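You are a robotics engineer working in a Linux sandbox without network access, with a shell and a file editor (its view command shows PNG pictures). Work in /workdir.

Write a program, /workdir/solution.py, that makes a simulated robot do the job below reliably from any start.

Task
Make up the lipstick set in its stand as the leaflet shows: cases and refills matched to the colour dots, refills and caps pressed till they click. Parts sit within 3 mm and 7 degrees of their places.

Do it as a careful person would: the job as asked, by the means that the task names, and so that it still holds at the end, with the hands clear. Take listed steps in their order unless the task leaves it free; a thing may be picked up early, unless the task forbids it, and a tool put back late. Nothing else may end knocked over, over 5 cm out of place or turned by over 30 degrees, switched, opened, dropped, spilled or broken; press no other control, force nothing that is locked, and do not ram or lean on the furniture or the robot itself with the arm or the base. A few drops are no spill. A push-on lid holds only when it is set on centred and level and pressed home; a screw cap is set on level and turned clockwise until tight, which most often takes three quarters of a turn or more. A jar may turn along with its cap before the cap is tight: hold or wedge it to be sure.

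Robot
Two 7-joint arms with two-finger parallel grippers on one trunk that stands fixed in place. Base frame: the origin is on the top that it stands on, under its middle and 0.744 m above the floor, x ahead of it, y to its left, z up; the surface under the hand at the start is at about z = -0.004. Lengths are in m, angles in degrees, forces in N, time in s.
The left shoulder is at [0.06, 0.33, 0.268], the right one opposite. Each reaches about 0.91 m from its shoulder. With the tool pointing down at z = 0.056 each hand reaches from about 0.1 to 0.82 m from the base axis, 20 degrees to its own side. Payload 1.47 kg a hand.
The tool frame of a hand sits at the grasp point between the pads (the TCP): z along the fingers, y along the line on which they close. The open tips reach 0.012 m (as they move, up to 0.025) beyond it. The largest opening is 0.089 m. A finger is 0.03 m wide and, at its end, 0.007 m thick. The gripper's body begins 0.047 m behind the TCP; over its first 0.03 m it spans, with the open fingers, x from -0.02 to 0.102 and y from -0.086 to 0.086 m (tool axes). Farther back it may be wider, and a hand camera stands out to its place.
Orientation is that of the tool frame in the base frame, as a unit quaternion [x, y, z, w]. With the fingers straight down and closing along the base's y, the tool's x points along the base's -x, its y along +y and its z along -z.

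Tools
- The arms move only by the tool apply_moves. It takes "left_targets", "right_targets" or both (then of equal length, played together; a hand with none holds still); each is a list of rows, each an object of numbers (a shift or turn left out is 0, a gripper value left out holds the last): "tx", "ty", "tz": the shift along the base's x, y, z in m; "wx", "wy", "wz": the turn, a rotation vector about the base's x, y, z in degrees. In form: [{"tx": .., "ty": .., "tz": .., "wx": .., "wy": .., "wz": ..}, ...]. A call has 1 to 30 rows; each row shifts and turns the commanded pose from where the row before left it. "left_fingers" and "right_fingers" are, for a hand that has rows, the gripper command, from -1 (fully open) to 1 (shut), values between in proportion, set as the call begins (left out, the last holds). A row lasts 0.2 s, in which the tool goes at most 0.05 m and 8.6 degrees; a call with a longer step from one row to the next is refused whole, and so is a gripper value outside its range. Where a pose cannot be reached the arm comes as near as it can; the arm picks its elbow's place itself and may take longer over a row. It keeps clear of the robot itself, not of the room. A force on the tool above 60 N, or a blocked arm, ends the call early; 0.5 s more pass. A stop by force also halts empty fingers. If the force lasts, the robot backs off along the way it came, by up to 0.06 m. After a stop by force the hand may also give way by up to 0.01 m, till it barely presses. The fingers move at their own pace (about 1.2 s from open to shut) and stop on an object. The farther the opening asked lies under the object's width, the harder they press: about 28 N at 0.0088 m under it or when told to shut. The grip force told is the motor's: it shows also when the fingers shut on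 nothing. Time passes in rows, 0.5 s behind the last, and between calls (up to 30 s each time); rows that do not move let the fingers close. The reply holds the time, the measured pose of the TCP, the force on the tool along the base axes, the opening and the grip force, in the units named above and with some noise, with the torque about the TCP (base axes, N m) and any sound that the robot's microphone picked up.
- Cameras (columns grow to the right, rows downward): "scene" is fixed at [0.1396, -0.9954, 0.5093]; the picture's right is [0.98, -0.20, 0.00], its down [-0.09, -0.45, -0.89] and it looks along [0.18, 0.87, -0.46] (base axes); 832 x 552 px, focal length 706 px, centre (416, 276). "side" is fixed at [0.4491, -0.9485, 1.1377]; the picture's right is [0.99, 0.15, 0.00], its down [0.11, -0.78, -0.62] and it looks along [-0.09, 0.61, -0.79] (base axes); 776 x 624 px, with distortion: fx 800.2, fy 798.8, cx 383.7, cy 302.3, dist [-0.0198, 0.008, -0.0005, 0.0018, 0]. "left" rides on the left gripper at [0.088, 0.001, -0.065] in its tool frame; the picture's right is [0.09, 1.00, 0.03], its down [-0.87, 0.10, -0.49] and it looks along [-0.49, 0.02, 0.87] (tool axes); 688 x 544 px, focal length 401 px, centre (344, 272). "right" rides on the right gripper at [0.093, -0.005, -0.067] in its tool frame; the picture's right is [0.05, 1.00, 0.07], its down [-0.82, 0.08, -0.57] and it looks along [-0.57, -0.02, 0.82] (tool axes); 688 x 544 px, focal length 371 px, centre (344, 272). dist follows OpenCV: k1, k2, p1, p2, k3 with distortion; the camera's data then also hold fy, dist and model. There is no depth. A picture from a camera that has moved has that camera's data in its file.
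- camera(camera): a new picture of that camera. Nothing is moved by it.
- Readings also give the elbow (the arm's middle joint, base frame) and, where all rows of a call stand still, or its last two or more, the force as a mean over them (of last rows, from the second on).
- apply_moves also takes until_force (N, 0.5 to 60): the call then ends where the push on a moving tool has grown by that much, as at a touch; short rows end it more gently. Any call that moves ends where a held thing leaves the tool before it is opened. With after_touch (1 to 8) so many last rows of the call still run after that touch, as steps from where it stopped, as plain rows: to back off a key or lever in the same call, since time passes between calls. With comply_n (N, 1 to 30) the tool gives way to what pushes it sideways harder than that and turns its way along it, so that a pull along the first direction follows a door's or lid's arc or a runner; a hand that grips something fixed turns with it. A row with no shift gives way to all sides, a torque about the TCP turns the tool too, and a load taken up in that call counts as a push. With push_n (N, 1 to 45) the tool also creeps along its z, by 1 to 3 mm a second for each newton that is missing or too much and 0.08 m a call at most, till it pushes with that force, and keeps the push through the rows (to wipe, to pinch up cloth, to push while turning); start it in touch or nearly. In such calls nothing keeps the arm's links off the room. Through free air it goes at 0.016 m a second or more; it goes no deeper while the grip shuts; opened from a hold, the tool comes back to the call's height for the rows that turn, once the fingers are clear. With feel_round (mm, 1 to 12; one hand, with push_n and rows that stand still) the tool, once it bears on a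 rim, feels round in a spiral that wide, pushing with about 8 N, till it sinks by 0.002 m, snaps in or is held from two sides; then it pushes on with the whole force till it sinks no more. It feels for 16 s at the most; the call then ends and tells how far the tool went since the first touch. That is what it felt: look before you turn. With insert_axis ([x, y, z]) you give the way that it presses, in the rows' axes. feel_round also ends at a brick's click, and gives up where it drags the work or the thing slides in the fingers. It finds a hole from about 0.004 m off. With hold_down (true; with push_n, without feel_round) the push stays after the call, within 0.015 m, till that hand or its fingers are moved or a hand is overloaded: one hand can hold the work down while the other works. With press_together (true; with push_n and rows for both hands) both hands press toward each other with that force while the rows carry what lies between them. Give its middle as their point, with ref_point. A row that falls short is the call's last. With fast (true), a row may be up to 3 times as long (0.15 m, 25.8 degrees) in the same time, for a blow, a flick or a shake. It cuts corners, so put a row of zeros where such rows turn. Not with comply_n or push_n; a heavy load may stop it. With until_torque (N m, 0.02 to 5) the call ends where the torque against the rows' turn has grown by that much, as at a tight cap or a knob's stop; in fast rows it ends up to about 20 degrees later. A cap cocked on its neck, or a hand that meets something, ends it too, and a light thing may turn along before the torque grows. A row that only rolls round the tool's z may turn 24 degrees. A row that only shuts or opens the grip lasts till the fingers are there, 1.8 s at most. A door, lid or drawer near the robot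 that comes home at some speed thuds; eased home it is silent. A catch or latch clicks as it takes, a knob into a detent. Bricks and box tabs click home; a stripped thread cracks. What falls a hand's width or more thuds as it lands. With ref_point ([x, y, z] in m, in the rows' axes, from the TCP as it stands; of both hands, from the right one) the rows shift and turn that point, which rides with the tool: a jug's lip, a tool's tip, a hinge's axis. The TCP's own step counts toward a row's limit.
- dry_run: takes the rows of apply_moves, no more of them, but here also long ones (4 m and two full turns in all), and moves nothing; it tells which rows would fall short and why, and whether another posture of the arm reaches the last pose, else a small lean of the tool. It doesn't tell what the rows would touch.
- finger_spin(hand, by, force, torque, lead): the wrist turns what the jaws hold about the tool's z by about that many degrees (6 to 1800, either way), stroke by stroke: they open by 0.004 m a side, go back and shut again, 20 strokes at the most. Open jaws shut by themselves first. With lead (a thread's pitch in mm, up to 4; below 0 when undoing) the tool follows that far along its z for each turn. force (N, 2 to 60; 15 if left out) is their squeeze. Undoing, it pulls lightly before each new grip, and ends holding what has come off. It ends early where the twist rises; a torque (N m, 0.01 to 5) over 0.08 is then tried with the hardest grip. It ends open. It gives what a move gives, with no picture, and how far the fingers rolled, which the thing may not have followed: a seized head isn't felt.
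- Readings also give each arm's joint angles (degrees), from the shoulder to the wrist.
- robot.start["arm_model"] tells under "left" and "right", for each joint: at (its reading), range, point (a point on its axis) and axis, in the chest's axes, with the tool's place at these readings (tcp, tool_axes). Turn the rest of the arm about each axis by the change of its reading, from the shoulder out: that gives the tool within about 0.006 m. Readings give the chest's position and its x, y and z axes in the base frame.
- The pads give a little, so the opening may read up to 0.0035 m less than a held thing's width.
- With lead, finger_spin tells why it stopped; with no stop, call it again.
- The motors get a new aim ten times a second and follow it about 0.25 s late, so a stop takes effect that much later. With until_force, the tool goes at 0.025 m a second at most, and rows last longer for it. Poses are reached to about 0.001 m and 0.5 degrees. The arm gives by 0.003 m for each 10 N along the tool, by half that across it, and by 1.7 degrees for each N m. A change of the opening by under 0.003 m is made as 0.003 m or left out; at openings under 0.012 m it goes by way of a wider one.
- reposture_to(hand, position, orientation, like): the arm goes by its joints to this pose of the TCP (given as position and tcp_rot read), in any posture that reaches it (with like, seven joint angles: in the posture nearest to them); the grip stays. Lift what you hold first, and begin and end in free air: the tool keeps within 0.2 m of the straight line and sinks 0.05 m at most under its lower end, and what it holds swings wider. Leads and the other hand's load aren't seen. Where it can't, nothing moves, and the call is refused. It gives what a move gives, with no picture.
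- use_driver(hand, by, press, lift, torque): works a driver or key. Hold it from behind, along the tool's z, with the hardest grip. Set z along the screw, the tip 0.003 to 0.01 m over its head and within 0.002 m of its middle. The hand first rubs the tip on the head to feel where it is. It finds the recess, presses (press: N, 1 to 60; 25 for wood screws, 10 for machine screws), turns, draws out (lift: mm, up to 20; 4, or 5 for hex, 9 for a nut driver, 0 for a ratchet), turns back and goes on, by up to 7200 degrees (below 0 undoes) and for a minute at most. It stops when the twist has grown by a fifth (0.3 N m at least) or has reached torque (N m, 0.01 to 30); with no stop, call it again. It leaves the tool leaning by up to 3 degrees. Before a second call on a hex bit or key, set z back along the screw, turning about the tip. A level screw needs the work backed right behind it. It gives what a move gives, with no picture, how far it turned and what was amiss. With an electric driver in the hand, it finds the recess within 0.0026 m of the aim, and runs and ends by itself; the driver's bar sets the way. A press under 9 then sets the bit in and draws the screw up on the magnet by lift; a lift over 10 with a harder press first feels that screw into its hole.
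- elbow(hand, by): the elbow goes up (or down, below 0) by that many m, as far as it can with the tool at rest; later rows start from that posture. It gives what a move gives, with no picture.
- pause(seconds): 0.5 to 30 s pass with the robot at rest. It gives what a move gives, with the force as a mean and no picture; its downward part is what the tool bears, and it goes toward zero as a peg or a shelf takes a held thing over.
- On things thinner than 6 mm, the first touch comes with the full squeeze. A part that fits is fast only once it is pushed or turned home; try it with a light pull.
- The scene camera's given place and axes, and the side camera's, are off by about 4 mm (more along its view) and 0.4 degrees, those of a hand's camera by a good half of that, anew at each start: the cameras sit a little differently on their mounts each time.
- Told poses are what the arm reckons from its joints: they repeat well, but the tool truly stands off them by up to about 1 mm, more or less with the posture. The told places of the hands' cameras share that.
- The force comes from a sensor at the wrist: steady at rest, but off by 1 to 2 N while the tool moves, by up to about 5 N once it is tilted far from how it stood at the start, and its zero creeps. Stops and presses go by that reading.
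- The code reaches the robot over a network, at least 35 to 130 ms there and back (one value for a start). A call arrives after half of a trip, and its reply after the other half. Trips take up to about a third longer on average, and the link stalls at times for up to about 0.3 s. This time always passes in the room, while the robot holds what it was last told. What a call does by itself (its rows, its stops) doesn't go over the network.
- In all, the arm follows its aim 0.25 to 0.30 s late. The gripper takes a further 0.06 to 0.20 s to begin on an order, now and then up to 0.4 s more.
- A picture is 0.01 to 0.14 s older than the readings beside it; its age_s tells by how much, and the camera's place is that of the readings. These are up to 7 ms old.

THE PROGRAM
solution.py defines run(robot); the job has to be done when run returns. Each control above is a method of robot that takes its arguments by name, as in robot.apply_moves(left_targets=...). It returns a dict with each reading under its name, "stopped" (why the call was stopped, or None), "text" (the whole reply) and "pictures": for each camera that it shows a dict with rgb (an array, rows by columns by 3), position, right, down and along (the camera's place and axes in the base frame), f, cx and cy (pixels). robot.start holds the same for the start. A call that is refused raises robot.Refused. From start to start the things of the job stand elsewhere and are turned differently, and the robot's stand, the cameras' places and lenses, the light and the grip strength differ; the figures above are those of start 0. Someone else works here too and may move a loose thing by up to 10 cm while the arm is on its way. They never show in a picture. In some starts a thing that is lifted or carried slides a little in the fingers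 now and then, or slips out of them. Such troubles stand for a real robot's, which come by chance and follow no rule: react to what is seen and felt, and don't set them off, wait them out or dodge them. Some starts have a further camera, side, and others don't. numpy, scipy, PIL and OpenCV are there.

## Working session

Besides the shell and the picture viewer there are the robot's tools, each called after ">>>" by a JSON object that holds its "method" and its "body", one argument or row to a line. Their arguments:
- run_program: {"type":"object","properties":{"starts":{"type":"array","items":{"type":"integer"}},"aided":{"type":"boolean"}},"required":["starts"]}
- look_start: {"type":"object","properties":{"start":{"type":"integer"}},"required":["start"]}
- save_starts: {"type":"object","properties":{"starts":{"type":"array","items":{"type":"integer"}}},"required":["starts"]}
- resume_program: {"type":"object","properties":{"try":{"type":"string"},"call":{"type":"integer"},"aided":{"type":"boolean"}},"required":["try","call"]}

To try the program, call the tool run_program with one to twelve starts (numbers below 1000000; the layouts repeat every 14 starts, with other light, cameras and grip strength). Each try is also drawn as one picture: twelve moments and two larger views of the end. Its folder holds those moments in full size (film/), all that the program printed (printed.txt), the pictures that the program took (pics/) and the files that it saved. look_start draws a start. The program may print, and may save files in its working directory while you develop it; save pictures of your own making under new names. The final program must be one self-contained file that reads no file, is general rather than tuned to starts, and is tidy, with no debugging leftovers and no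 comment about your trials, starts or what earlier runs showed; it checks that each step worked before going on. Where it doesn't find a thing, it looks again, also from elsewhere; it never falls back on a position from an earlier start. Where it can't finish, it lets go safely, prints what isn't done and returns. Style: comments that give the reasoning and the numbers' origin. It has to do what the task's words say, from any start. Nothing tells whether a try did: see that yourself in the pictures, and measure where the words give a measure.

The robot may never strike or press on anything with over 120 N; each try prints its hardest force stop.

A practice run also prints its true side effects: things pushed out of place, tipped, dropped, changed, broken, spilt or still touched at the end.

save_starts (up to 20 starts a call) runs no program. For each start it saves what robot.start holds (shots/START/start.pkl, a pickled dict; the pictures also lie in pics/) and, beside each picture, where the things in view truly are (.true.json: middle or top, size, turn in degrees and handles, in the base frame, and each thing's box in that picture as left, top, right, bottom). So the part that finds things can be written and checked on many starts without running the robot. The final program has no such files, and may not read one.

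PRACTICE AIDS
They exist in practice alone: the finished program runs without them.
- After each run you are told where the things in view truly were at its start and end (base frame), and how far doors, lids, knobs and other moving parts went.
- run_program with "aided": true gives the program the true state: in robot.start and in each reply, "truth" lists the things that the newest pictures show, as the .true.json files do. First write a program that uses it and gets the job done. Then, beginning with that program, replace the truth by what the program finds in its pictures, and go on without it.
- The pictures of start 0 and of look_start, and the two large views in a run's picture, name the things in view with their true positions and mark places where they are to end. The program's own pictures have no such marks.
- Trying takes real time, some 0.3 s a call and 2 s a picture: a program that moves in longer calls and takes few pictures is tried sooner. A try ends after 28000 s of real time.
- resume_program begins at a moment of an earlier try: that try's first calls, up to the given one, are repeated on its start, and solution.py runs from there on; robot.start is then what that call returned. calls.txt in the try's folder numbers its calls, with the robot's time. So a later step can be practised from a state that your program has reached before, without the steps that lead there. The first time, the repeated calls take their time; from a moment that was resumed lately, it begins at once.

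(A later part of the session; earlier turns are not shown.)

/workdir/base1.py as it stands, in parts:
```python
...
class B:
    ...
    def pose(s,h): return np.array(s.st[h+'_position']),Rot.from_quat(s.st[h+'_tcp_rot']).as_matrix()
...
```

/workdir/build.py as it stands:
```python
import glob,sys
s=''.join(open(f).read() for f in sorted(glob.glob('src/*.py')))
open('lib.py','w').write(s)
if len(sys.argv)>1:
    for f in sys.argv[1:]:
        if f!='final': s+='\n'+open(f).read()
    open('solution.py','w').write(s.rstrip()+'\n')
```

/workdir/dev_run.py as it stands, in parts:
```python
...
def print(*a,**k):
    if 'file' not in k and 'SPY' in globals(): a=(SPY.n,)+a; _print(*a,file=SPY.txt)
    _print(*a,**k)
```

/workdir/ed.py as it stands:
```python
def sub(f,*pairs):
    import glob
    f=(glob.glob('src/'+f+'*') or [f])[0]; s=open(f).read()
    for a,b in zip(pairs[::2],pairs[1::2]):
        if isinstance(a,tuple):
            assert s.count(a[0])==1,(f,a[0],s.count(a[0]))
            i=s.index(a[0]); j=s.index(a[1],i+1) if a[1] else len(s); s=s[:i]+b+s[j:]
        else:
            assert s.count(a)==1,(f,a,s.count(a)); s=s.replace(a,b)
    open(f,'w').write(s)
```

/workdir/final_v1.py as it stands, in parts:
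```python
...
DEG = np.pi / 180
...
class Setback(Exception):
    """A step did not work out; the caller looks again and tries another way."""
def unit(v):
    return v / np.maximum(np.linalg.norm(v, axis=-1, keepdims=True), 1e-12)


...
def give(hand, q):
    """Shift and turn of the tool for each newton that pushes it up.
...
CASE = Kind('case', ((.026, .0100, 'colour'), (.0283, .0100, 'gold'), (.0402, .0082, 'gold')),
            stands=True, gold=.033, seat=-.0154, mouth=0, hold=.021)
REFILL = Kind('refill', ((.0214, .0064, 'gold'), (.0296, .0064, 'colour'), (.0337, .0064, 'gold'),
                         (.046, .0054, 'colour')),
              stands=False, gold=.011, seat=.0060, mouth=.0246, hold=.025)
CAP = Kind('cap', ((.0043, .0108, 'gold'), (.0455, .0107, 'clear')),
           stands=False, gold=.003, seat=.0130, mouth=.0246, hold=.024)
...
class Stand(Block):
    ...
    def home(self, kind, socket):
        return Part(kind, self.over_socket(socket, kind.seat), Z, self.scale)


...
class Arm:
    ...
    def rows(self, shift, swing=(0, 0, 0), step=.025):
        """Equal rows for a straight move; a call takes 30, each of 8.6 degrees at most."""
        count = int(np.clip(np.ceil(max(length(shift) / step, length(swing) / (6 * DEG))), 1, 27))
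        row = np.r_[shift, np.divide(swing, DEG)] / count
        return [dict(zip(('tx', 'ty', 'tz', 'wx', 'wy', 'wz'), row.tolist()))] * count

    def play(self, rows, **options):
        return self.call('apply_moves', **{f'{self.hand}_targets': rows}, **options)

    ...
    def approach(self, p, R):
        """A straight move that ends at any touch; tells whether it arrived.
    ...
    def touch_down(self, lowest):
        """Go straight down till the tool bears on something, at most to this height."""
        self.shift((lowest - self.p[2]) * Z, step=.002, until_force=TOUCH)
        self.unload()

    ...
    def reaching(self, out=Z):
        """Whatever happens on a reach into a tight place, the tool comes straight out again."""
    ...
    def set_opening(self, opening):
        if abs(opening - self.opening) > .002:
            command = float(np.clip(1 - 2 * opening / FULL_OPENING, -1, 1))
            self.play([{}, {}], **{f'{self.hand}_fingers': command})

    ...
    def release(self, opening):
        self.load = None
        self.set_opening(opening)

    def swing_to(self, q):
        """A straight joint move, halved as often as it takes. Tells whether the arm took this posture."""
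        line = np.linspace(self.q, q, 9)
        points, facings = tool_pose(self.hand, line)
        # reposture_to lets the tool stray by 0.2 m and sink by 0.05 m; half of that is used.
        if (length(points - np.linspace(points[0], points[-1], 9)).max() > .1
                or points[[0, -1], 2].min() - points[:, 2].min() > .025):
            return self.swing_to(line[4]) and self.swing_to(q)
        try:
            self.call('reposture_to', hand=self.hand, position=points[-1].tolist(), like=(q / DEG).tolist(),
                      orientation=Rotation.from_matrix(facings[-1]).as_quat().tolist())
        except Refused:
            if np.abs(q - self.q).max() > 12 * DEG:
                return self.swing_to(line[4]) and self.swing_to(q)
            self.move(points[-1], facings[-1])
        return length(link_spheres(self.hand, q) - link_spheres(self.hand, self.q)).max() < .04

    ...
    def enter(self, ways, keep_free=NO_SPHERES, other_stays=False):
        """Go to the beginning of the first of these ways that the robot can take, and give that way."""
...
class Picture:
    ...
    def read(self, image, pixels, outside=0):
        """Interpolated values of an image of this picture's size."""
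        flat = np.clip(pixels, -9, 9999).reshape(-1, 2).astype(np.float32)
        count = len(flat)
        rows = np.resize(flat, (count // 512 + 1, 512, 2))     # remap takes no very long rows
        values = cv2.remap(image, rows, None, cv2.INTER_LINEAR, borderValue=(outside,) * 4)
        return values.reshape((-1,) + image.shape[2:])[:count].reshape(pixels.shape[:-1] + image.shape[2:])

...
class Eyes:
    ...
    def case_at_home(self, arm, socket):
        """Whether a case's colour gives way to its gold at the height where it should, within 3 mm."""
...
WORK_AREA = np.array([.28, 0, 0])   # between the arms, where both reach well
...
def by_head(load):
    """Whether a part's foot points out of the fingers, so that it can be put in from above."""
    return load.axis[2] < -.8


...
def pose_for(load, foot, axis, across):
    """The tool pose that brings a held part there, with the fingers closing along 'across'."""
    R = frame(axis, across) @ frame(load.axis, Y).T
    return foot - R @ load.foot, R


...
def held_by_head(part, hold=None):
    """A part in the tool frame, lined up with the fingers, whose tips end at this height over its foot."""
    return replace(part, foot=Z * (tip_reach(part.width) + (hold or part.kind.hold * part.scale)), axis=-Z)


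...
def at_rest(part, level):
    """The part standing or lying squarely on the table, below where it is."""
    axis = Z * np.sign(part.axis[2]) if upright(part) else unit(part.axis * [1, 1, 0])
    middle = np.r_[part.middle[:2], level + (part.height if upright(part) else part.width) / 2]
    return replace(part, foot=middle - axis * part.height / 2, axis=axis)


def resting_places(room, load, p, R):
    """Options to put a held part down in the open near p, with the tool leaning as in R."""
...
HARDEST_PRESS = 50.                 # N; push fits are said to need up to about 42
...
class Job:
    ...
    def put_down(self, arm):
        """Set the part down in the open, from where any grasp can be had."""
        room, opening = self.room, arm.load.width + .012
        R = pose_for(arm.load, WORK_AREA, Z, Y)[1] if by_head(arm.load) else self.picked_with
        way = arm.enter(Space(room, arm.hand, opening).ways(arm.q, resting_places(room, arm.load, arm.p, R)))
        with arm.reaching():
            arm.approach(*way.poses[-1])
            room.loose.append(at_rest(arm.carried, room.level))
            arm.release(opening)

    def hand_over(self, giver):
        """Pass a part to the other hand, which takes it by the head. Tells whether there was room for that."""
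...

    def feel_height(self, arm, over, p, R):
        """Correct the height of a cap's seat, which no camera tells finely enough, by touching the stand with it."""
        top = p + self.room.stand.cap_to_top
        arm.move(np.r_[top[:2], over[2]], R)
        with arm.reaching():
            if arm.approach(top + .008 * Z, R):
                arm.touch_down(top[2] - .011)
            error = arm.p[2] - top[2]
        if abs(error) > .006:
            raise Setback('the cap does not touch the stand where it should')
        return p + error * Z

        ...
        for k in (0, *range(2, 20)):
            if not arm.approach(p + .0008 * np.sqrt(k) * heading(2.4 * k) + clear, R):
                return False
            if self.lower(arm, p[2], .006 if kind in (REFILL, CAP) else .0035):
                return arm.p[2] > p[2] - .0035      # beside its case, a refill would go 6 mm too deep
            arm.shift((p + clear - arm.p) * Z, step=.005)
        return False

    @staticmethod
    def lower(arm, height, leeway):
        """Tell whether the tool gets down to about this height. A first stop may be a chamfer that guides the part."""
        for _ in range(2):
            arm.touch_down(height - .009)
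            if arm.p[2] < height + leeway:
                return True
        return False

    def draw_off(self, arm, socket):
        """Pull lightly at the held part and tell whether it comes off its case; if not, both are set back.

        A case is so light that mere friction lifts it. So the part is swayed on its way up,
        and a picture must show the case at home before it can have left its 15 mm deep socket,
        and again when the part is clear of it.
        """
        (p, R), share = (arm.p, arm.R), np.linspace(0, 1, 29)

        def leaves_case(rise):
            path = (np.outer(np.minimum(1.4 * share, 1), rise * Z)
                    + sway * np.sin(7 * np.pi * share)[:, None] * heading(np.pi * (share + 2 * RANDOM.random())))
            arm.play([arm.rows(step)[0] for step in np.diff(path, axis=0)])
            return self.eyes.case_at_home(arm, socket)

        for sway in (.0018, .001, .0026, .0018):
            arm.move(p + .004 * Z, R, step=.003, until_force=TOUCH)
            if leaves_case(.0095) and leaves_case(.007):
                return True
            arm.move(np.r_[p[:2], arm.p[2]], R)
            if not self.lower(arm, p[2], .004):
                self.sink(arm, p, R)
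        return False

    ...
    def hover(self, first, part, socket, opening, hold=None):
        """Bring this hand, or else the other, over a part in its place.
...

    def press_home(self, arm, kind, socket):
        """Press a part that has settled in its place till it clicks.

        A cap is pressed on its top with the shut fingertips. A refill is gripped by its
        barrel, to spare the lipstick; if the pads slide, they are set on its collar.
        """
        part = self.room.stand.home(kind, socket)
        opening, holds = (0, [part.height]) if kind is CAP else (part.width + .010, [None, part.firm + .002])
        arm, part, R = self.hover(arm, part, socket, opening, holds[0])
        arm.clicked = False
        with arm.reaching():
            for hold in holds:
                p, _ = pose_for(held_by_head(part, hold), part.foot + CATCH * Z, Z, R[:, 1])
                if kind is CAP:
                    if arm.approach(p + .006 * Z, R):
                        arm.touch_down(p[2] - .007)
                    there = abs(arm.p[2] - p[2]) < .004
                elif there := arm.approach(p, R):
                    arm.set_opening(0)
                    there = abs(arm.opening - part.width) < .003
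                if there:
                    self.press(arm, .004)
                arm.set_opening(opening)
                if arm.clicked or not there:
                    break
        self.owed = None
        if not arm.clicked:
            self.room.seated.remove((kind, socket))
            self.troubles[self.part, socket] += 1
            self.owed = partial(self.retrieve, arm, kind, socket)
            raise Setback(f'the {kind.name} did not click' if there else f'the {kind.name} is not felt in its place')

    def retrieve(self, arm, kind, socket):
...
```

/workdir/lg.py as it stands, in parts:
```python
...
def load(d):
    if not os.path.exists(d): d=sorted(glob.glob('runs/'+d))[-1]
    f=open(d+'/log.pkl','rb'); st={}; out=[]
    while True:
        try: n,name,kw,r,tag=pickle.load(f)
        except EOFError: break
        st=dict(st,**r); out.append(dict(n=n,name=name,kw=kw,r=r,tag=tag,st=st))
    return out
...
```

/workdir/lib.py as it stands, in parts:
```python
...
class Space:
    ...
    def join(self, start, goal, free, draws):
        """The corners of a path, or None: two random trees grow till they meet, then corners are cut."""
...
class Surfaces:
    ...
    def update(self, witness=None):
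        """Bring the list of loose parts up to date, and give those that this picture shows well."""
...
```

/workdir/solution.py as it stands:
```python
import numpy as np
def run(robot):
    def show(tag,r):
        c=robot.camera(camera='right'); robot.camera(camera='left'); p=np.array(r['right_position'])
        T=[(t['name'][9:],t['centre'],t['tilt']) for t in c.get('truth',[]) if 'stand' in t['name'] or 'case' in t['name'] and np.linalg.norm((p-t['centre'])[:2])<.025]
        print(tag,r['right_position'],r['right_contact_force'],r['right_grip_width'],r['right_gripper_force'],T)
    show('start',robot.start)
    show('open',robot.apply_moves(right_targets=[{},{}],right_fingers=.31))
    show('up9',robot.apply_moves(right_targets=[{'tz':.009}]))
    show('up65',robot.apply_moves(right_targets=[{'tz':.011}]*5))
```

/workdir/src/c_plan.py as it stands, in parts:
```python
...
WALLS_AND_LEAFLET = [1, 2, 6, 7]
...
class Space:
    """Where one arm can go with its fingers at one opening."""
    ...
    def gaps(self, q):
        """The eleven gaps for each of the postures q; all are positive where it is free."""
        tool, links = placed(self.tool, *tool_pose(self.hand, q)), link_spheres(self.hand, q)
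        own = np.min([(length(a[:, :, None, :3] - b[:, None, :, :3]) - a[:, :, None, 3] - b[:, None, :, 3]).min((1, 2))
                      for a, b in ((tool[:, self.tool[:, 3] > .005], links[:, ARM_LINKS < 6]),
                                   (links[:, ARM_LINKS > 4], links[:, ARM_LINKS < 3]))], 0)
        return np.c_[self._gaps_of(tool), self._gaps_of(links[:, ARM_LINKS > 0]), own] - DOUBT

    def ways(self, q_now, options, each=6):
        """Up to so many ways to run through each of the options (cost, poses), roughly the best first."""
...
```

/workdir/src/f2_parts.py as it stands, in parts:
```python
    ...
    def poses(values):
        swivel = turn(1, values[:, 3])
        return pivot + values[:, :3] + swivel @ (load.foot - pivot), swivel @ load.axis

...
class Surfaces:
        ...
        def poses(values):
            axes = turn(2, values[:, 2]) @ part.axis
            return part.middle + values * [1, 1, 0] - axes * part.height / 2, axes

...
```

>>> {"method": "resume_program", "body": {
  "try": "049_start124",
  "call": 83,
  "aided": true
}}

```text
start 124: the program ran to its end; ended at 147 s after 11 calls; force stops 0; side effects: lip case red is still touched; lip case red does not stay where it was left; picture: runs/050_start124/film.png
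truly, at the start (base frame, m): lipstick case middle [0.083, 0.136, 0.013], turned 26.0 degrees; lipstick case middle [0.143, 0.203, 0.013], turned 105.0 degrees; lipstick case middle [0.415, 0.202, 0.013], turned -117.0 degrees; lipstick case middle [0.31, 0.149, 0.013], turned 5.0 degrees; lip brush middle [0.32, -0.387, 0.045], turned 38.0 degrees; lipstick refill middle [0.1, -0.18, -0.001], turned 119.0 degrees; clear lipstick cap middle [0.339, -0.235, 0.003], turned -94.0 degrees; lipstick refill middle [0.18, -0.192, -0.001], turned -52.0 degrees; clear lipstick cap middle [0.263, 0.317, 0.003], turned 25.0 degrees; lipstick refill middle [0.164, -0.249, -0.001], turned 174.0 degrees; clear lipstick cap middle [0.212, 0.151, 0.003], turned 26.0 degrees; lipstick refill middle [0.428, -0.266, -0.001], turned 175.0 degrees; clear lipstick cap middle [0.26, 0.205, 0.003], turned 170.0 degrees; lipstick leaflet middle [0.602, -0.058, 0.119], turned -88.0 degrees; lipstick stand middle [0.333, -0.047, 0.005], turned -112.0 degrees; refill holder middle [0.287, -0.306, 0.0], turned -68.0 degrees
truly, at the end (base frame, m): lipstick case middle [0.374, 0.036, 0.085], turned -10.0 degrees; lipstick case middle [0.143, 0.203, 0.013], turned 105.0 degrees; lipstick case middle [0.341, -0.048, 0.023], turned -126.0 degrees; lipstick case middle [0.323, -0.09, 0.023], turned -31.0 degrees; lip brush middle [0.32, -0.387, 0.045], turned 38.0 degrees; lipstick refill middle [0.1, -0.18, -0.001], turned 119.0 degrees; clear lipstick cap middle [0.339, -0.235, 0.003], turned -94.0 degrees; lipstick refill middle [0.18, -0.192, -0.001], turned -52.0 degrees; clear lipstick cap middle [0.263, 0.317, 0.003], turned 25.0 degrees; lipstick refill middle [0.164, -0.249, -0.001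], turned 174.0 degrees; clear lipstick cap middle [0.212, 0.151, 0.003], turned 26.0 degrees; lipstick refill middle [0.428, -0.266, -0.001], turned 175.0 degrees; clear lipstick cap middle [0.26, 0.205, 0.003], turned 170.0 degrees; lipstick stand middle [0.334, -0.043, 0.005], turned -112.0 degrees; lipstick leaflet middle [0.602, -0.058, 0.119], turned -88.0 degrees; refill holder middle [0.287, -0.306, 0.0], turned -68.0 degrees
start [0.3733, 0.0299, 0.0471] [0.3, 0.1, 0.2] 0.0203 28.3 [('case', [0.372, 0.03, 0.023], 1), ('stand', [0.332, -0.048, 0.005], 0)]
open [0.3731, 0.0296, 0.0469] [-0.4, -1.1, -0.4] 0.0304 0.1 [('case', [0.374, 0.035, 0.023], 0), ('stand', [0.334, -0.044, 0.005], 0)]
up9 [0.3732, 0.0303, 0.0564] [0.1, -1.5, -0.5] 0.0304 0.1 [('case', [0.374, 0.035, 0.033], 1), ('stand', [0.334, -0.043, 0.005], 0)]
up65 [0.3728, 0.0305, 0.1108] [0.3, 0.0, -0.9] 0.0307 0.0 [('case', [0.373, 0.036, 0.085], 10), ('stand', [0.334, -0.043, 0.005], 0)]
```

```bash
cd /workdir && awk '$1>=79&&$1<=103{printf "%s:%s%s ",$1,substr($4,1,1),$2}' runs/049_start133/calls.txt
```

```text
79:c145.2 80:a146.9 81:a149.3 82:a151.3 83:a152.9 84:a154.7 85:r157.3 86:d157.3 87:r160.5 88:r162.0 89:c162.2 90:c162.3 91:a163.9 92:a165.5 93:a167.5 94:a170.8 95:a172.0 96:a173.8 97:a175.8 98:r178.7 99:r180.9 100:r182.6 101:r184.3 102:d184.3 103:c184.4 
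```

```bash
cd /workdir && cat > x_stick.py <<'EOF'
import numpy as np
from scipy.spatial.transform import Rotation
ORDER='ORDER_HERE'.split()
def run(robot):
    S={}
    def mv(rows,f=None,**k):
        if f is not None: k['right_fingers']=f
        r=robot.apply_moves(right_targets=rows,**k); S.update(r); return r
    def row(t=(0,0,0),w=(0,0,0)): return dict(zip('tx ty tz wx wy wz'.split(),map(float,[*t,*w])))
    def show(tag):
        c=robot.camera(camera='right'); p=np.array(S['right_position'])
        T=[(t['centre'],t['tilt'],t['yaw']) for t in c.get('truth',[]) if 'case' in t['name'] and np.linalg.norm((p-t['centre'])[:2])<.025]
        print(tag,S['right_contact_force'],T); return T[0][0][2]
    S.update(robot.start); R=Rotation.from_quat(S['right_tcp_rot']).as_matrix(); x,y,z=R.T; z0=show('start')
    mv([{},{}],.31)
    for a in ORDER:
        if a=='regrip': mv([{},{}],1); mv([{},{}],.31)
        if a=='down': print(mv([{'tz':-.002}]*2)['right_contact_force']); mv([{'tz':.002}]*2)
        if a=='twist': mv([{'wz':8}]*2+[{'wz':-8}]*4+[{'wz':8}]*2)
        if a=='tilt': mv([row(w=x*3)]*2+[row(w=-x*3)]*4+[row(w=x*3)]*2)
        if a=='side': mv([row(x*.002)]*2+[row(-x*.002)]*4+[row(x*.002)]*2)
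        if a=='soft': mv([{},{}],.575); print(S['right_gripper_force']); mv([{},{}],.31)
        if a=='lowgrip': mv([{'tz':-.002}]*2); mv([{},{}],1); mv([{},{}],.31); mv([{'tz':.002}]*2)
        if a=='wait': robot.pause(seconds=5)
        mv([{'tz':.009}])
        if show(a)<z0+.003: break
        mv([{'tz':-.003}]*3)
    mv([{'tz':.011}]*5); show('up')
EOF
sed 's/ORDER_HERE/none down twist tilt side regrip soft lowgrip/' x_stick.py > solution.py
```

```text
(no output)
```

>>> {"method": "resume_program", "body": {
  "try": "049_start124",
  "call": 83,
  "aided": true
}}

```text
start 124: the program ran to its end; ended at 160 s after 19 calls; force stops 0; side effects: none; picture: runs/051_start124/film.png
truly, at the start (base frame, m): lipstick case middle [0.083, 0.136, 0.013], turned 26.0 degrees; lipstick case middle [0.143, 0.203, 0.013], turned 105.0 degrees; lipstick case middle [0.415, 0.202, 0.013], turned -117.0 degrees; lipstick case middle [0.31, 0.149, 0.013], turned 5.0 degrees; lip brush middle [0.32, -0.387, 0.045], turned 38.0 degrees; lipstick refill middle [0.1, -0.18, -0.001], turned 119.0 degrees; clear lipstick cap middle [0.339, -0.235, 0.003], turned -94.0 degrees; lipstick refill middle [0.18, -0.192, -0.001], turned -52.0 degrees; clear lipstick cap middle [0.263, 0.317, 0.003], turned 25.0 degrees; lipstick refill middle [0.164, -0.249, -0.001], turned 174.0 degrees; clear lipstick cap middle [0.212, 0.151, 0.003], turned 26.0 degrees; lipstick refill middle [0.428, -0.266, -0.001], turned 175.0 degrees; clear lipstick cap middle [0.26, 0.205, 0.003], turned 170.0 degrees; lipstick leaflet middle [0.602, -0.058, 0.119], turned -88.0 degrees; lipstick stand middle [0.333, -0.047, 0.005], turned -112.0 degrees; refill holder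 middle [0.287, -0.306, 0.0], turned -68.0 degrees
truly, at the end (base frame, m): lipstick case middle [0.373, 0.034, 0.023], turned -8.0 degrees; lipstick case middle [0.143, 0.203, 0.013], turned 105.0 degrees; lipstick case middle [0.341, -0.048, 0.023], turned -126.0 degrees; lipstick case middle [0.323, -0.09, 0.023], turned -31.0 degrees; lip brush middle [0.32, -0.387, 0.045], turned 38.0 degrees; lipstick refill middle [0.1, -0.18, -0.001], turned 119.0 degrees; clear lipstick cap middle [0.339, -0.235, 0.003], turned -94.0 degrees; lipstick refill middle [0.18, -0.192, -0.001], turned -52.0 degrees; clear lipstick cap middle [0.263, 0.317, 0.003], turned 25.0 degrees; lipstick refill middle [0.164, -0.249, -0.001], turned 174.0 degrees; clear lipstick cap middle [0.212, 0.151, 0.003], turned 26.0 degrees; lipstick refill middle [0.428, -0.266, -0.001], turned 175.0 degrees; clear lipstick cap middle [0.26, 0.205, 0.003], turned 170.0 degrees; lipstick stand middle [0.334, -0.043, 0.005], turned -112.0 degrees; lipstick leaflet middle [0.602, -0.058, 0.119], turned -88.0 degrees; refill holder middle [0.287, -0.306, 0.0], turned -68.0 degrees
start [0.3, 0.1, 0.2] [([0.372, 0.03, 0.023], 1, -11.0)]
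none [-0.2, -0.3, -0.8] [([0.373, 0.035, 0.032], 1, -10.0)]
[-0.3, 0.2, 4.2]
down [0.0, -0.4, -0.6] [([0.374, 0.035, 0.032], 1, -10.0)]
twist [0.1, 0.0, -0.6] [([0.374, 0.035, 0.032], 2, -9.0)]
tilt [0.2, 0.0, -0.6] [([0.373, 0.034, 0.023], 0, -8.0)]
up [0.2, -0.1, -0.6] [([0.373, 0.034, 0.023], 0, -8.0)]
```

```bash
cd /workdir && sed 's/ORDER_HERE/none tilt tilt regrip side soft lowgrip/' x_stick.py > solution.py
```

```text
(no output)
```

>>> {"method": "resume_program", "body": {
  "try": "049_start124",
  "call": 83,
  "aided": true
}}

```text
start 124: the program ran to its end; ended at 151 s after 10 calls; force stops 0; side effects: none; picture: runs/052_start124/film.png
truly, at the start (base frame, m): lipstick case middle [0.083, 0.136, 0.013], turned 26.0 degrees; lipstick case middle [0.143, 0.203, 0.013], turned 105.0 degrees; lipstick case middle [0.415, 0.202, 0.013], turned -117.0 degrees; lipstick case middle [0.31, 0.149, 0.013], turned 5.0 degrees; lip brush middle [0.32, -0.387, 0.045], turned 38.0 degrees; lipstick refill middle [0.1, -0.18, -0.001], turned 119.0 degrees; clear lipstick cap middle [0.339, -0.235, 0.003], turned -94.0 degrees; lipstick refill middle [0.18, -0.192, -0.001], turned -52.0 degrees; clear lipstick cap middle [0.263, 0.317, 0.003], turned 25.0 degrees; lipstick refill middle [0.164, -0.249, -0.001], turned 174.0 degrees; clear lipstick cap middle [0.212, 0.151, 0.003], turned 26.0 degrees; lipstick refill middle [0.428, -0.266, -0.001], turned 175.0 degrees; clear lipstick cap middle [0.26, 0.205, 0.003], turned 170.0 degrees; lipstick leaflet middle [0.602, -0.058, 0.119], turned -88.0 degrees; lipstick stand middle [0.333, -0.047, 0.005], turned -112.0 degrees; refill holder middle [0.287, -0.306, 0.0], turned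 -68.0 degrees
truly, at the end (base frame, m): lipstick case middle [0.373, 0.035, 0.023], turned -7.0 degrees; lipstick case middle [0.143, 0.203, 0.013], turned 105.0 degrees; lipstick case middle [0.341, -0.047, 0.023], turned -126.0 degrees; lipstick case middle [0.324, -0.089, 0.023], turned -31.0 degrees; lip brush middle [0.32, -0.387, 0.045], turned 38.0 degrees; lipstick refill middle [0.1, -0.18, -0.001], turned 119.0 degrees; clear lipstick cap middle [0.339, -0.235, 0.003], turned -94.0 degrees; lipstick refill middle [0.18, -0.192, -0.001], turned -52.0 degrees; clear lipstick cap middle [0.263, 0.317, 0.003], turned 25.0 degrees; lipstick refill middle [0.164, -0.249, -0.001], turned 174.0 degrees; clear lipstick cap middle [0.212, 0.151, 0.003], turned 26.0 degrees; lipstick refill middle [0.428, -0.266, -0.001], turned 175.0 degrees; clear lipstick cap middle [0.26, 0.205, 0.003], turned 170.0 degrees; lipstick stand middle [0.334, -0.042, 0.005], turned -112.0 degrees; lipstick leaflet middle [0.602, -0.058, 0.119], turned -88.0 degrees; refill holder middle [0.287, -0.306, 0.0], turned -68.0 degrees
start [0.3, 0.1, 0.2] [([0.372, 0.03, 0.023], 1, -11.0)]
none [0.1, -0.3, -0.6] [([0.373, 0.035, 0.031], 2, -10.0)]
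tilt [0.1, -0.1, -0.2] [([0.373, 0.035, 0.023], 0, -7.0)]
up [0.3, -0.1, -0.5] [([0.373, 0.035, 0.023], 0, -7.0)]
```

>>> {"method": "resume_program", "body": {
  "try": "049_start133",
  "call": 94,
  "aided": true
}}

```text
start 133: the program ran to its end; ended at 175 s after 6 calls; force stops 0; side effects: none; picture: runs/053_start133/film.png
truly, at the start (base frame, m): lipstick case middle [0.164, 0.028, 0.017], turned -121.0 degrees; lipstick case middle [0.292, 0.152, 0.017], turned -141.0 degrees; lipstick case middle [0.104, 0.168, 0.017], turned -174.0 degrees; lipstick case middle [0.124, -0.112, 0.017], turned -36.0 degrees; lip brush middle [0.296, -0.494, 0.047], turned -170.0 degrees; lipstick refill middle [0.126, -0.26, 0.003], turned -144.0 degrees; clear lipstick cap middle [0.338, -0.02, 0.007], turned -122.0 degrees; lipstick refill middle [0.175, -0.279, 0.003], turned 66.0 degrees; clear lipstick cap middle [0.339, 0.076, 0.007], turned -173.0 degrees; lipstick refill middle [0.471, -0.398, 0.003], turned 163.0 degrees; clear lipstick cap middle [0.061, 0.102, 0.007], turned -106.0 degrees; lipstick refill middle [0.377, -0.33, 0.003], turned 144.0 degrees; clear lipstick cap middle [0.259, 0.095, 0.007], turned 119.0 degrees; lipstick leaflet middle [0.518, -0.107, 0.121], turned -106.0 degrees; refill holder middle [0.304, -0.411, 0.004], turned -95.0 degrees; lipstick stand middle [0.285, -0.167, 0.009], turned -76.0 degrees
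truly, at the end (base frame, m): lipstick case middle [0.273, -0.082, 0.026], turned 14.0 degrees; lipstick case middle [0.284, -0.124, 0.026], turned -146.0 degrees; lipstick case middle [0.104, 0.168, 0.017], turned -174.0 degrees; lipstick case middle [0.304, -0.207, 0.026], turned -24.0 degrees; lip brush middle [0.296, -0.494, 0.047], turned -170.0 degrees; lipstick refill middle [0.126, -0.26, 0.003], turned -144.0 degrees; clear lipstick cap middle [0.338, -0.02, 0.007], turned -122.0 degrees; lipstick refill middle [0.175, -0.279, 0.003], turned 66.0 degrees; clear lipstick cap middle [0.339, 0.076, 0.007], turned -173.0 degrees; lipstick refill middle [0.471, -0.398, 0.003], turned 163.0 degrees; clear lipstick cap middle [0.061, 0.102, 0.007], turned -106.0 degrees; lipstick refill middle [0.377, -0.33, 0.003], turned 144.0 degrees; clear lipstick cap middle [0.259, 0.095, 0.007], turned 119.0 degrees; lipstick stand middle [0.286, -0.165, 0.009], turned -76.0 degrees; lipstick leaflet middle [0.518, -0.107, 0.121], turned -106.0 degrees; refill holder middle [0.304, -0.411, 0.004], turned -95.0 degrees
start [-0.3, -0.2, 0.6] [([0.284, -0.128, 0.026], 1, -142.0)]
none [-0.3, 0.1, 0.1] [([0.284, -0.124, 0.026], 0, -146.0)]
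up [-0.6, -0.3, 0.0] [([0.284, -0.124, 0.026], 0, -146.0)]
```

```bash
cd /workdir && cat > x_stick2.py <<'EOF'
import numpy as np
from scipy.spatial.transform import Rotation
def run(robot):
    S=dict(robot.start)
    def mv(rows,f=None,**k):
        if f is not None: k['right_fingers']=f
        r=robot.apply_moves(right_targets=rows,**k); S.update(r); return r
    def off():
        c=robot.camera(camera='right'); p=np.array(S['right_position']); R=Rotation.from_quat(S['right_tcp_rot']).as_matrix()
        T=[t for t in c.get('truth',[]) if 'case' in t['name'] and np.linalg.norm((p-t['centre'])[:2])<.03]
        return (T[0]['centre']-p)@R*1000,R,T[0]['tilt']
    out=[]
    for k in range(150):
        f=(.575,1)[k%2]
        mv([{},{}],f); g=S['right_gripper_force']; mv([{'tz':.004},{},{'tz':-.002},{'tz':-.002}]); mv([{},{}],.2); o,R,tilt=off()
        if abs(o[1])>3:
            out.append(f'{k}:{g:.0f}N:{o[1]:.0f}')
            for j in range(3):
                mv([{},{}],f); mv([{},{}],.2); o,R,tilt=off(); out[-1]+=f'>{o[1]:.0f}'
                if abs(o[1])<3: break
        if k<2: print(g)
        if tilt>20: out.append('fell'); break
        d=R[:,0]*o[0]/1000*(abs(o[0])>1.5)
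        mv([dict(tx=float(d[0]),ty=float(d[1]),wz=2.3*(1 if (k+19)//38%2 else -1))])
    print(k,' '.join(out)[:900])
EOF
cp x_stick2.py solution.py
```

```text
(no output)
```

>>> {"method": "resume_program", "body": {
  "try": "049_start124",
  "call": 71,
  "aided": true
}}

```text
start 124: the program ran to its end; ended at 1342 s after 1152 calls; force stops 0; side effects: the hand isn't clear of lip case red; picture: runs/054_start124/film.png
truly, at the start (base frame, m): lipstick case middle [0.083, 0.136, 0.013], turned 26.0 degrees; lipstick case middle [0.143, 0.203, 0.013], turned 105.0 degrees; lipstick case middle [0.415, 0.202, 0.013], turned -117.0 degrees; lipstick case middle [0.31, 0.149, 0.013], turned 5.0 degrees; lip brush middle [0.32, -0.387, 0.045], turned 38.0 degrees; lipstick refill middle [0.1, -0.18, -0.001], turned 119.0 degrees; clear lipstick cap middle [0.339, -0.235, 0.003], turned -94.0 degrees; lipstick refill middle [0.18, -0.192, -0.001], turned -52.0 degrees; clear lipstick cap middle [0.263, 0.317, 0.003], turned 25.0 degrees; lipstick refill middle [0.164, -0.249, -0.001], turned 174.0 degrees; clear lipstick cap middle [0.212, 0.151, 0.003], turned 26.0 degrees; lipstick refill middle [0.428, -0.266, -0.001], turned 175.0 degrees; clear lipstick cap middle [0.26, 0.205, 0.003], turned 170.0 degrees; lipstick leaflet middle [0.602, -0.058, 0.119], turned -88.0 degrees; lipstick stand middle [0.333, -0.047, 0.005], turned -112.0 degrees; refill holder middle [0.287, -0.306, 0.0], turned -68.0 degrees
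truly, at the end (base frame, m): lipstick case middle [0.085, 0.144, 0.013], turned 67.0 degrees; lipstick case middle [0.143, 0.203, 0.013], turned 105.0 degrees; lipstick case middle [0.339, -0.053, 0.023], turned -126.0 degrees; lipstick case middle [0.321, -0.095, 0.023], turned -31.0 degrees; lip brush middle [0.32, -0.387, 0.045], turned 38.0 degrees; lipstick refill middle [0.1, -0.18, -0.001], turned 119.0 degrees; clear lipstick cap middle [0.339, -0.235, 0.003], turned -94.0 degrees; lipstick refill middle [0.18, -0.192, -0.001], turned -52.0 degrees; clear lipstick cap middle [0.263, 0.317, 0.003], turned 25.0 degrees; lipstick refill middle [0.164, -0.249, -0.001], turned 174.0 degrees; clear lipstick cap middle [0.212, 0.151, 0.003], turned 26.0 degrees; lipstick refill middle [0.428, -0.266, -0.001], turned 175.0 degrees; clear lipstick cap middle [0.26, 0.205, 0.003], turned 170.0 degrees; lipstick stand middle [0.332, -0.048, 0.005], turned -112.0 degrees; lipstick leaflet middle [0.602, -0.058, 0.119], turned -88.0 degrees; refill holder middle [0.287, -0.306, 0.0], turned -68.0 degrees
16.0
27.0
149 0:16N:8>5>8>0 2:18N:8>-1 9:28N:7>-1 11:28N:3>8>8>-9 12:16N:7>8>2 13:28N:8>7>-1 14:17N:7>1 16:19N:-6>0 17:28N:3>-0 18:19N:7>7>7>-0 19:28N:7>-0 23:28N:8>1 24:18N:7>8>2 27:28N:7>7>-0 28:18N:-9>-9>7>-0 29:28N:7>1 31:28N:7>3 33:28N:7>-0 34:18N:-8>1 35:28N:-8>0 38:16N:7>-0 39:27N:-8>-3>-8>-0 42:18N:8>-2 43:28N:-8>-8>-0 45:28N:7>-0 46:16N:7>0 48:18N:7>0 49:28N:8>8>0 51:28N:8>-1 55:28N:8>3>1 60:18N:7>8>-0 62:18N:-5>-0 63:28N:-7>-0 64:18N:8>-8>-3 66:18N:8>8>1 67:28N:8>8>1 69:28N:7>7>-8>7 71:28N:-5>-1 72:18N:7>-0 73:28N:-8>-1 75:28N:7>0 78:18N:-8>-0 80:18N:6>5>-1 82:18N:7>-0 84:18N:-8>-8>-8>-9 86:18N:8>1 87:28N:8>-2 90:18N:-9>-5>-0 91:28N:-5>-0 92:19N:-6>1 94:19N:-8>-8>7>7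 95:28N:8>-1 96:18N:-8>-1 97:28N:-8>-1 99:28N:7>0 100:16N:7>-0 103:28N:7>-5>-1 105:28N:8>2 107:28N:-9>-9>-9>-9 108:16N:-8>-8>-8>-0 109:28N:-9>-9>-8>-8 112:18N:-8>-1 113:28N:7>7>1 114:18N:4>-0 115:28N:7>7>2 118:18N:-8>-0 120:18N:7
```

```bash
cd /workdir && cp final_v1.py solution.py && python - <<'EOF'
import ed
ed.sub('d_',
'''    def swing_to(self, q):''','''    def rock(self, angle):
        """Tilt the open fingers to either side, which peels a clinging pad off a part that stands fast."""
        step = angle / 2 * unit(np.cross(self.R[:, 1], Z))
        with suppress(Stopped):
            self.play([self.rows(np.zeros(3), sign * step)[0] for sign in (1, 1, -1, -1, -1, -1, 1, 1)])

    def check_rid_of(self, load):
        """Shut the fingers to feel whether a part has clung to a pad and come along; then it is held again."""
        self.set_opening(0)
        if self.opening > .4 * load.width:
            self.load = load
            raise Setback(f'the {load.kind.name} clings to the {self.hand} hand')

    def swing_to(self, q):''')
ed.sub('i_',
'''        room, opening = self.room, arm.load.width + .012
        R = pose_for(arm.load, WORK_AREA, Z, Y)[1] if by_head(arm.load) else self.picked_with
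        way = arm.enter(Space(room, arm.hand, opening).ways(arm.q, resting_places(room, arm.load, arm.p, R)))
        with arm.reaching():
            arm.approach(*way.poses[-1])
            room.loose.append(at_rest(arm.carried, room.level))
            arm.release(opening)
''','''        room, load, opening = self.room, arm.load, arm.load.width + .012
        R = pose_for(load, WORK_AREA, Z, Y)[1] if by_head(load) else self.picked_with
        way = arm.enter(Space(room, arm.hand, opening).ways(arm.q, resting_places(room, load, arm.p, R)))
        with arm.reaching():
            arm.approach(*way.poses[-1])
            part = at_rest(arm.carried, room.level)
            arm.release(opening)
        arm.check_rid_of(load)
        room.loose.append(part)
''',
("            arm.release(opening)\n            room.seated.append((kind, socket))\n            if kind in (REFILL, CAP) and not arm.clicked:","    def feel_height"),
'''            load = arm.load
            arm.release(opening)
            if kind in (CASE, CAP):
                # Thin walls cling to the pads. Rocking sways the hand's body, 0.15 m up, toward what is near.
                arm.rock(np.clip(space.gaps(arm.q[None])[0, WALLS_AND_LEAFLET].min() / .15, 4 * DEG, 6 * DEG))
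        arm.check_rid_of(load)
        room.seated.append((kind, socket))
        if kind is CASE and not self.eyes.case_at_home(arm, socket):
            self.owed = partial(self.feel_case, arm, kind, socket)
        elif kind in (REFILL, CAP) and not arm.clicked:
            # The robot counts an arm as blocked once it has given by 36 mm, as an outstretched one would.
            too_soft = kind is CAP and give(arm.hand, arm.q)[2] * HARDEST_PRESS > .036
            self.owed = partial(self.press_home, arm.other if too_soft else arm, kind, socket)

''',
'''    def press_home(self, arm, kind, socket):''','''    @staticmethod
    def touch_top(arm, p, R):
        """Set the shut fingertips on a part, and tell whether they bear at about this pose."""
        if arm.approach(p + .006 * Z, R):
            arm.touch_down(p[2] - .007)
        return abs(arm.p[2] - p[2]) < .004

    def unseat(self, arm, kind, socket, why):
        """A part is not home after all, and has to be begun anew."""
        self.room.seated.remove((kind, socket))
        self.troubles[self.part, socket] += 1
        self.owed = partial(self.retrieve, arm, kind, socket)
        raise Setback(f'the {kind.name} {why}')

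    def feel_case(self, arm, kind, socket):
        """Feel for the rim of a case that a picture has left in doubt."""
        case = self.room.stand.home(kind, socket)
        arm, case, R = self.hover(arm, case, socket, 0, case.height)
        with arm.reaching():
            there = self.touch_top(arm, *pose_for(held_by_head(case, case.height), case.foot, Z, R[:, 1]))
        self.owed = None
        if not there:
            self.unseat(arm, kind, socket, 'is not felt in its place')

    def press_home(self, arm, kind, socket):''',
'''                    if arm.approach(p + .006 * Z, R):
                        arm.touch_down(p[2] - .007)
                    there = abs(arm.p[2] - p[2]) < .004
''','''                    there = self.touch_top(arm, p, R)
''',
'''            self.room.seated.remove((kind, socket))
            self.troubles[self.part, socket] += 1
            self.owed = partial(self.retrieve, arm, kind, socket)
            raise Setback(f'the {kind.name} did not click' if there else f'the {kind.name} is not felt in its place')
''','''            self.unseat(arm, kind, socket, 'did not click' if there else 'is not felt in its place')
''')
s=open('src/c_plan.py').read().replace('trial','bent'); open('src/c_plan.py','w').write(s)
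EOF
python build.py; grep camera runs/049_start125/calls.txt | awk '$1>540{printf "%s ",$1}'; cat src/f2_parts.py | sed -n '/def update/,/^def /p'
```

```text
548 559 560 571 572 587 604 616 618 620 626 640 644 657 661 674 678 691 695 708 712 725 729     def update(self, witness=None):
        """Bring the list of loose parts up to date, and give those that this picture shows well."""
        picture, room = self.picture, self.room

        def overlap(a, b):
            return cdist(*(picture.project(part.spheres()[:, :3]) for part in (a, b))).min() < .009 / self.pixel

        rivals = list(self.by_gold())
        rivals += self.anywhere(room.sought) if room.sought else []
        rivals += self.in_holes() if room.holder else []
        unjudged = [part for part in room.loose
                    if not self.judges(part, self.rate(part.kind, part.foot[None], part.axis[None])[1])]
        entries = []
        for part in rivals + [part for part in room.loose if part not in unjudged]:
            found, match, seen, rank = self.settle(part)
            # What was seen before, or rests as its kind is laid out, gets the benefit of the doubt.
            if part in room.loose:
                trust = 1.15
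            else:
                trust = 1 if not part.odd else .9 if part.kind is room.sought else .78
                found.sure = not (part.odd or room.sought)
            if witness and (support := witness.support(found)) is not None:
                trust, found.sure = support, True
            entries.append((trust * rank, trust * match, seen, part, found))
        winners, shown = list(unjudged), []
        for _, match, seen, part, found in sorted(entries, key=lambda entry: -entry[0]):
            known = part in room.loose
            if not any(overlap(found, other) for other in winners if not (known and other in room.loose)):
                winners.append(part)
                part.foot, part.axis, part.sure = found.foot, found.axis, found.sure
                note_tint(picture, part)
                if match > .33 if known else match > .48 and self.judges(part, seen):
                    shown.append(part)
        room.loose = unjudged + shown
        return shown
```

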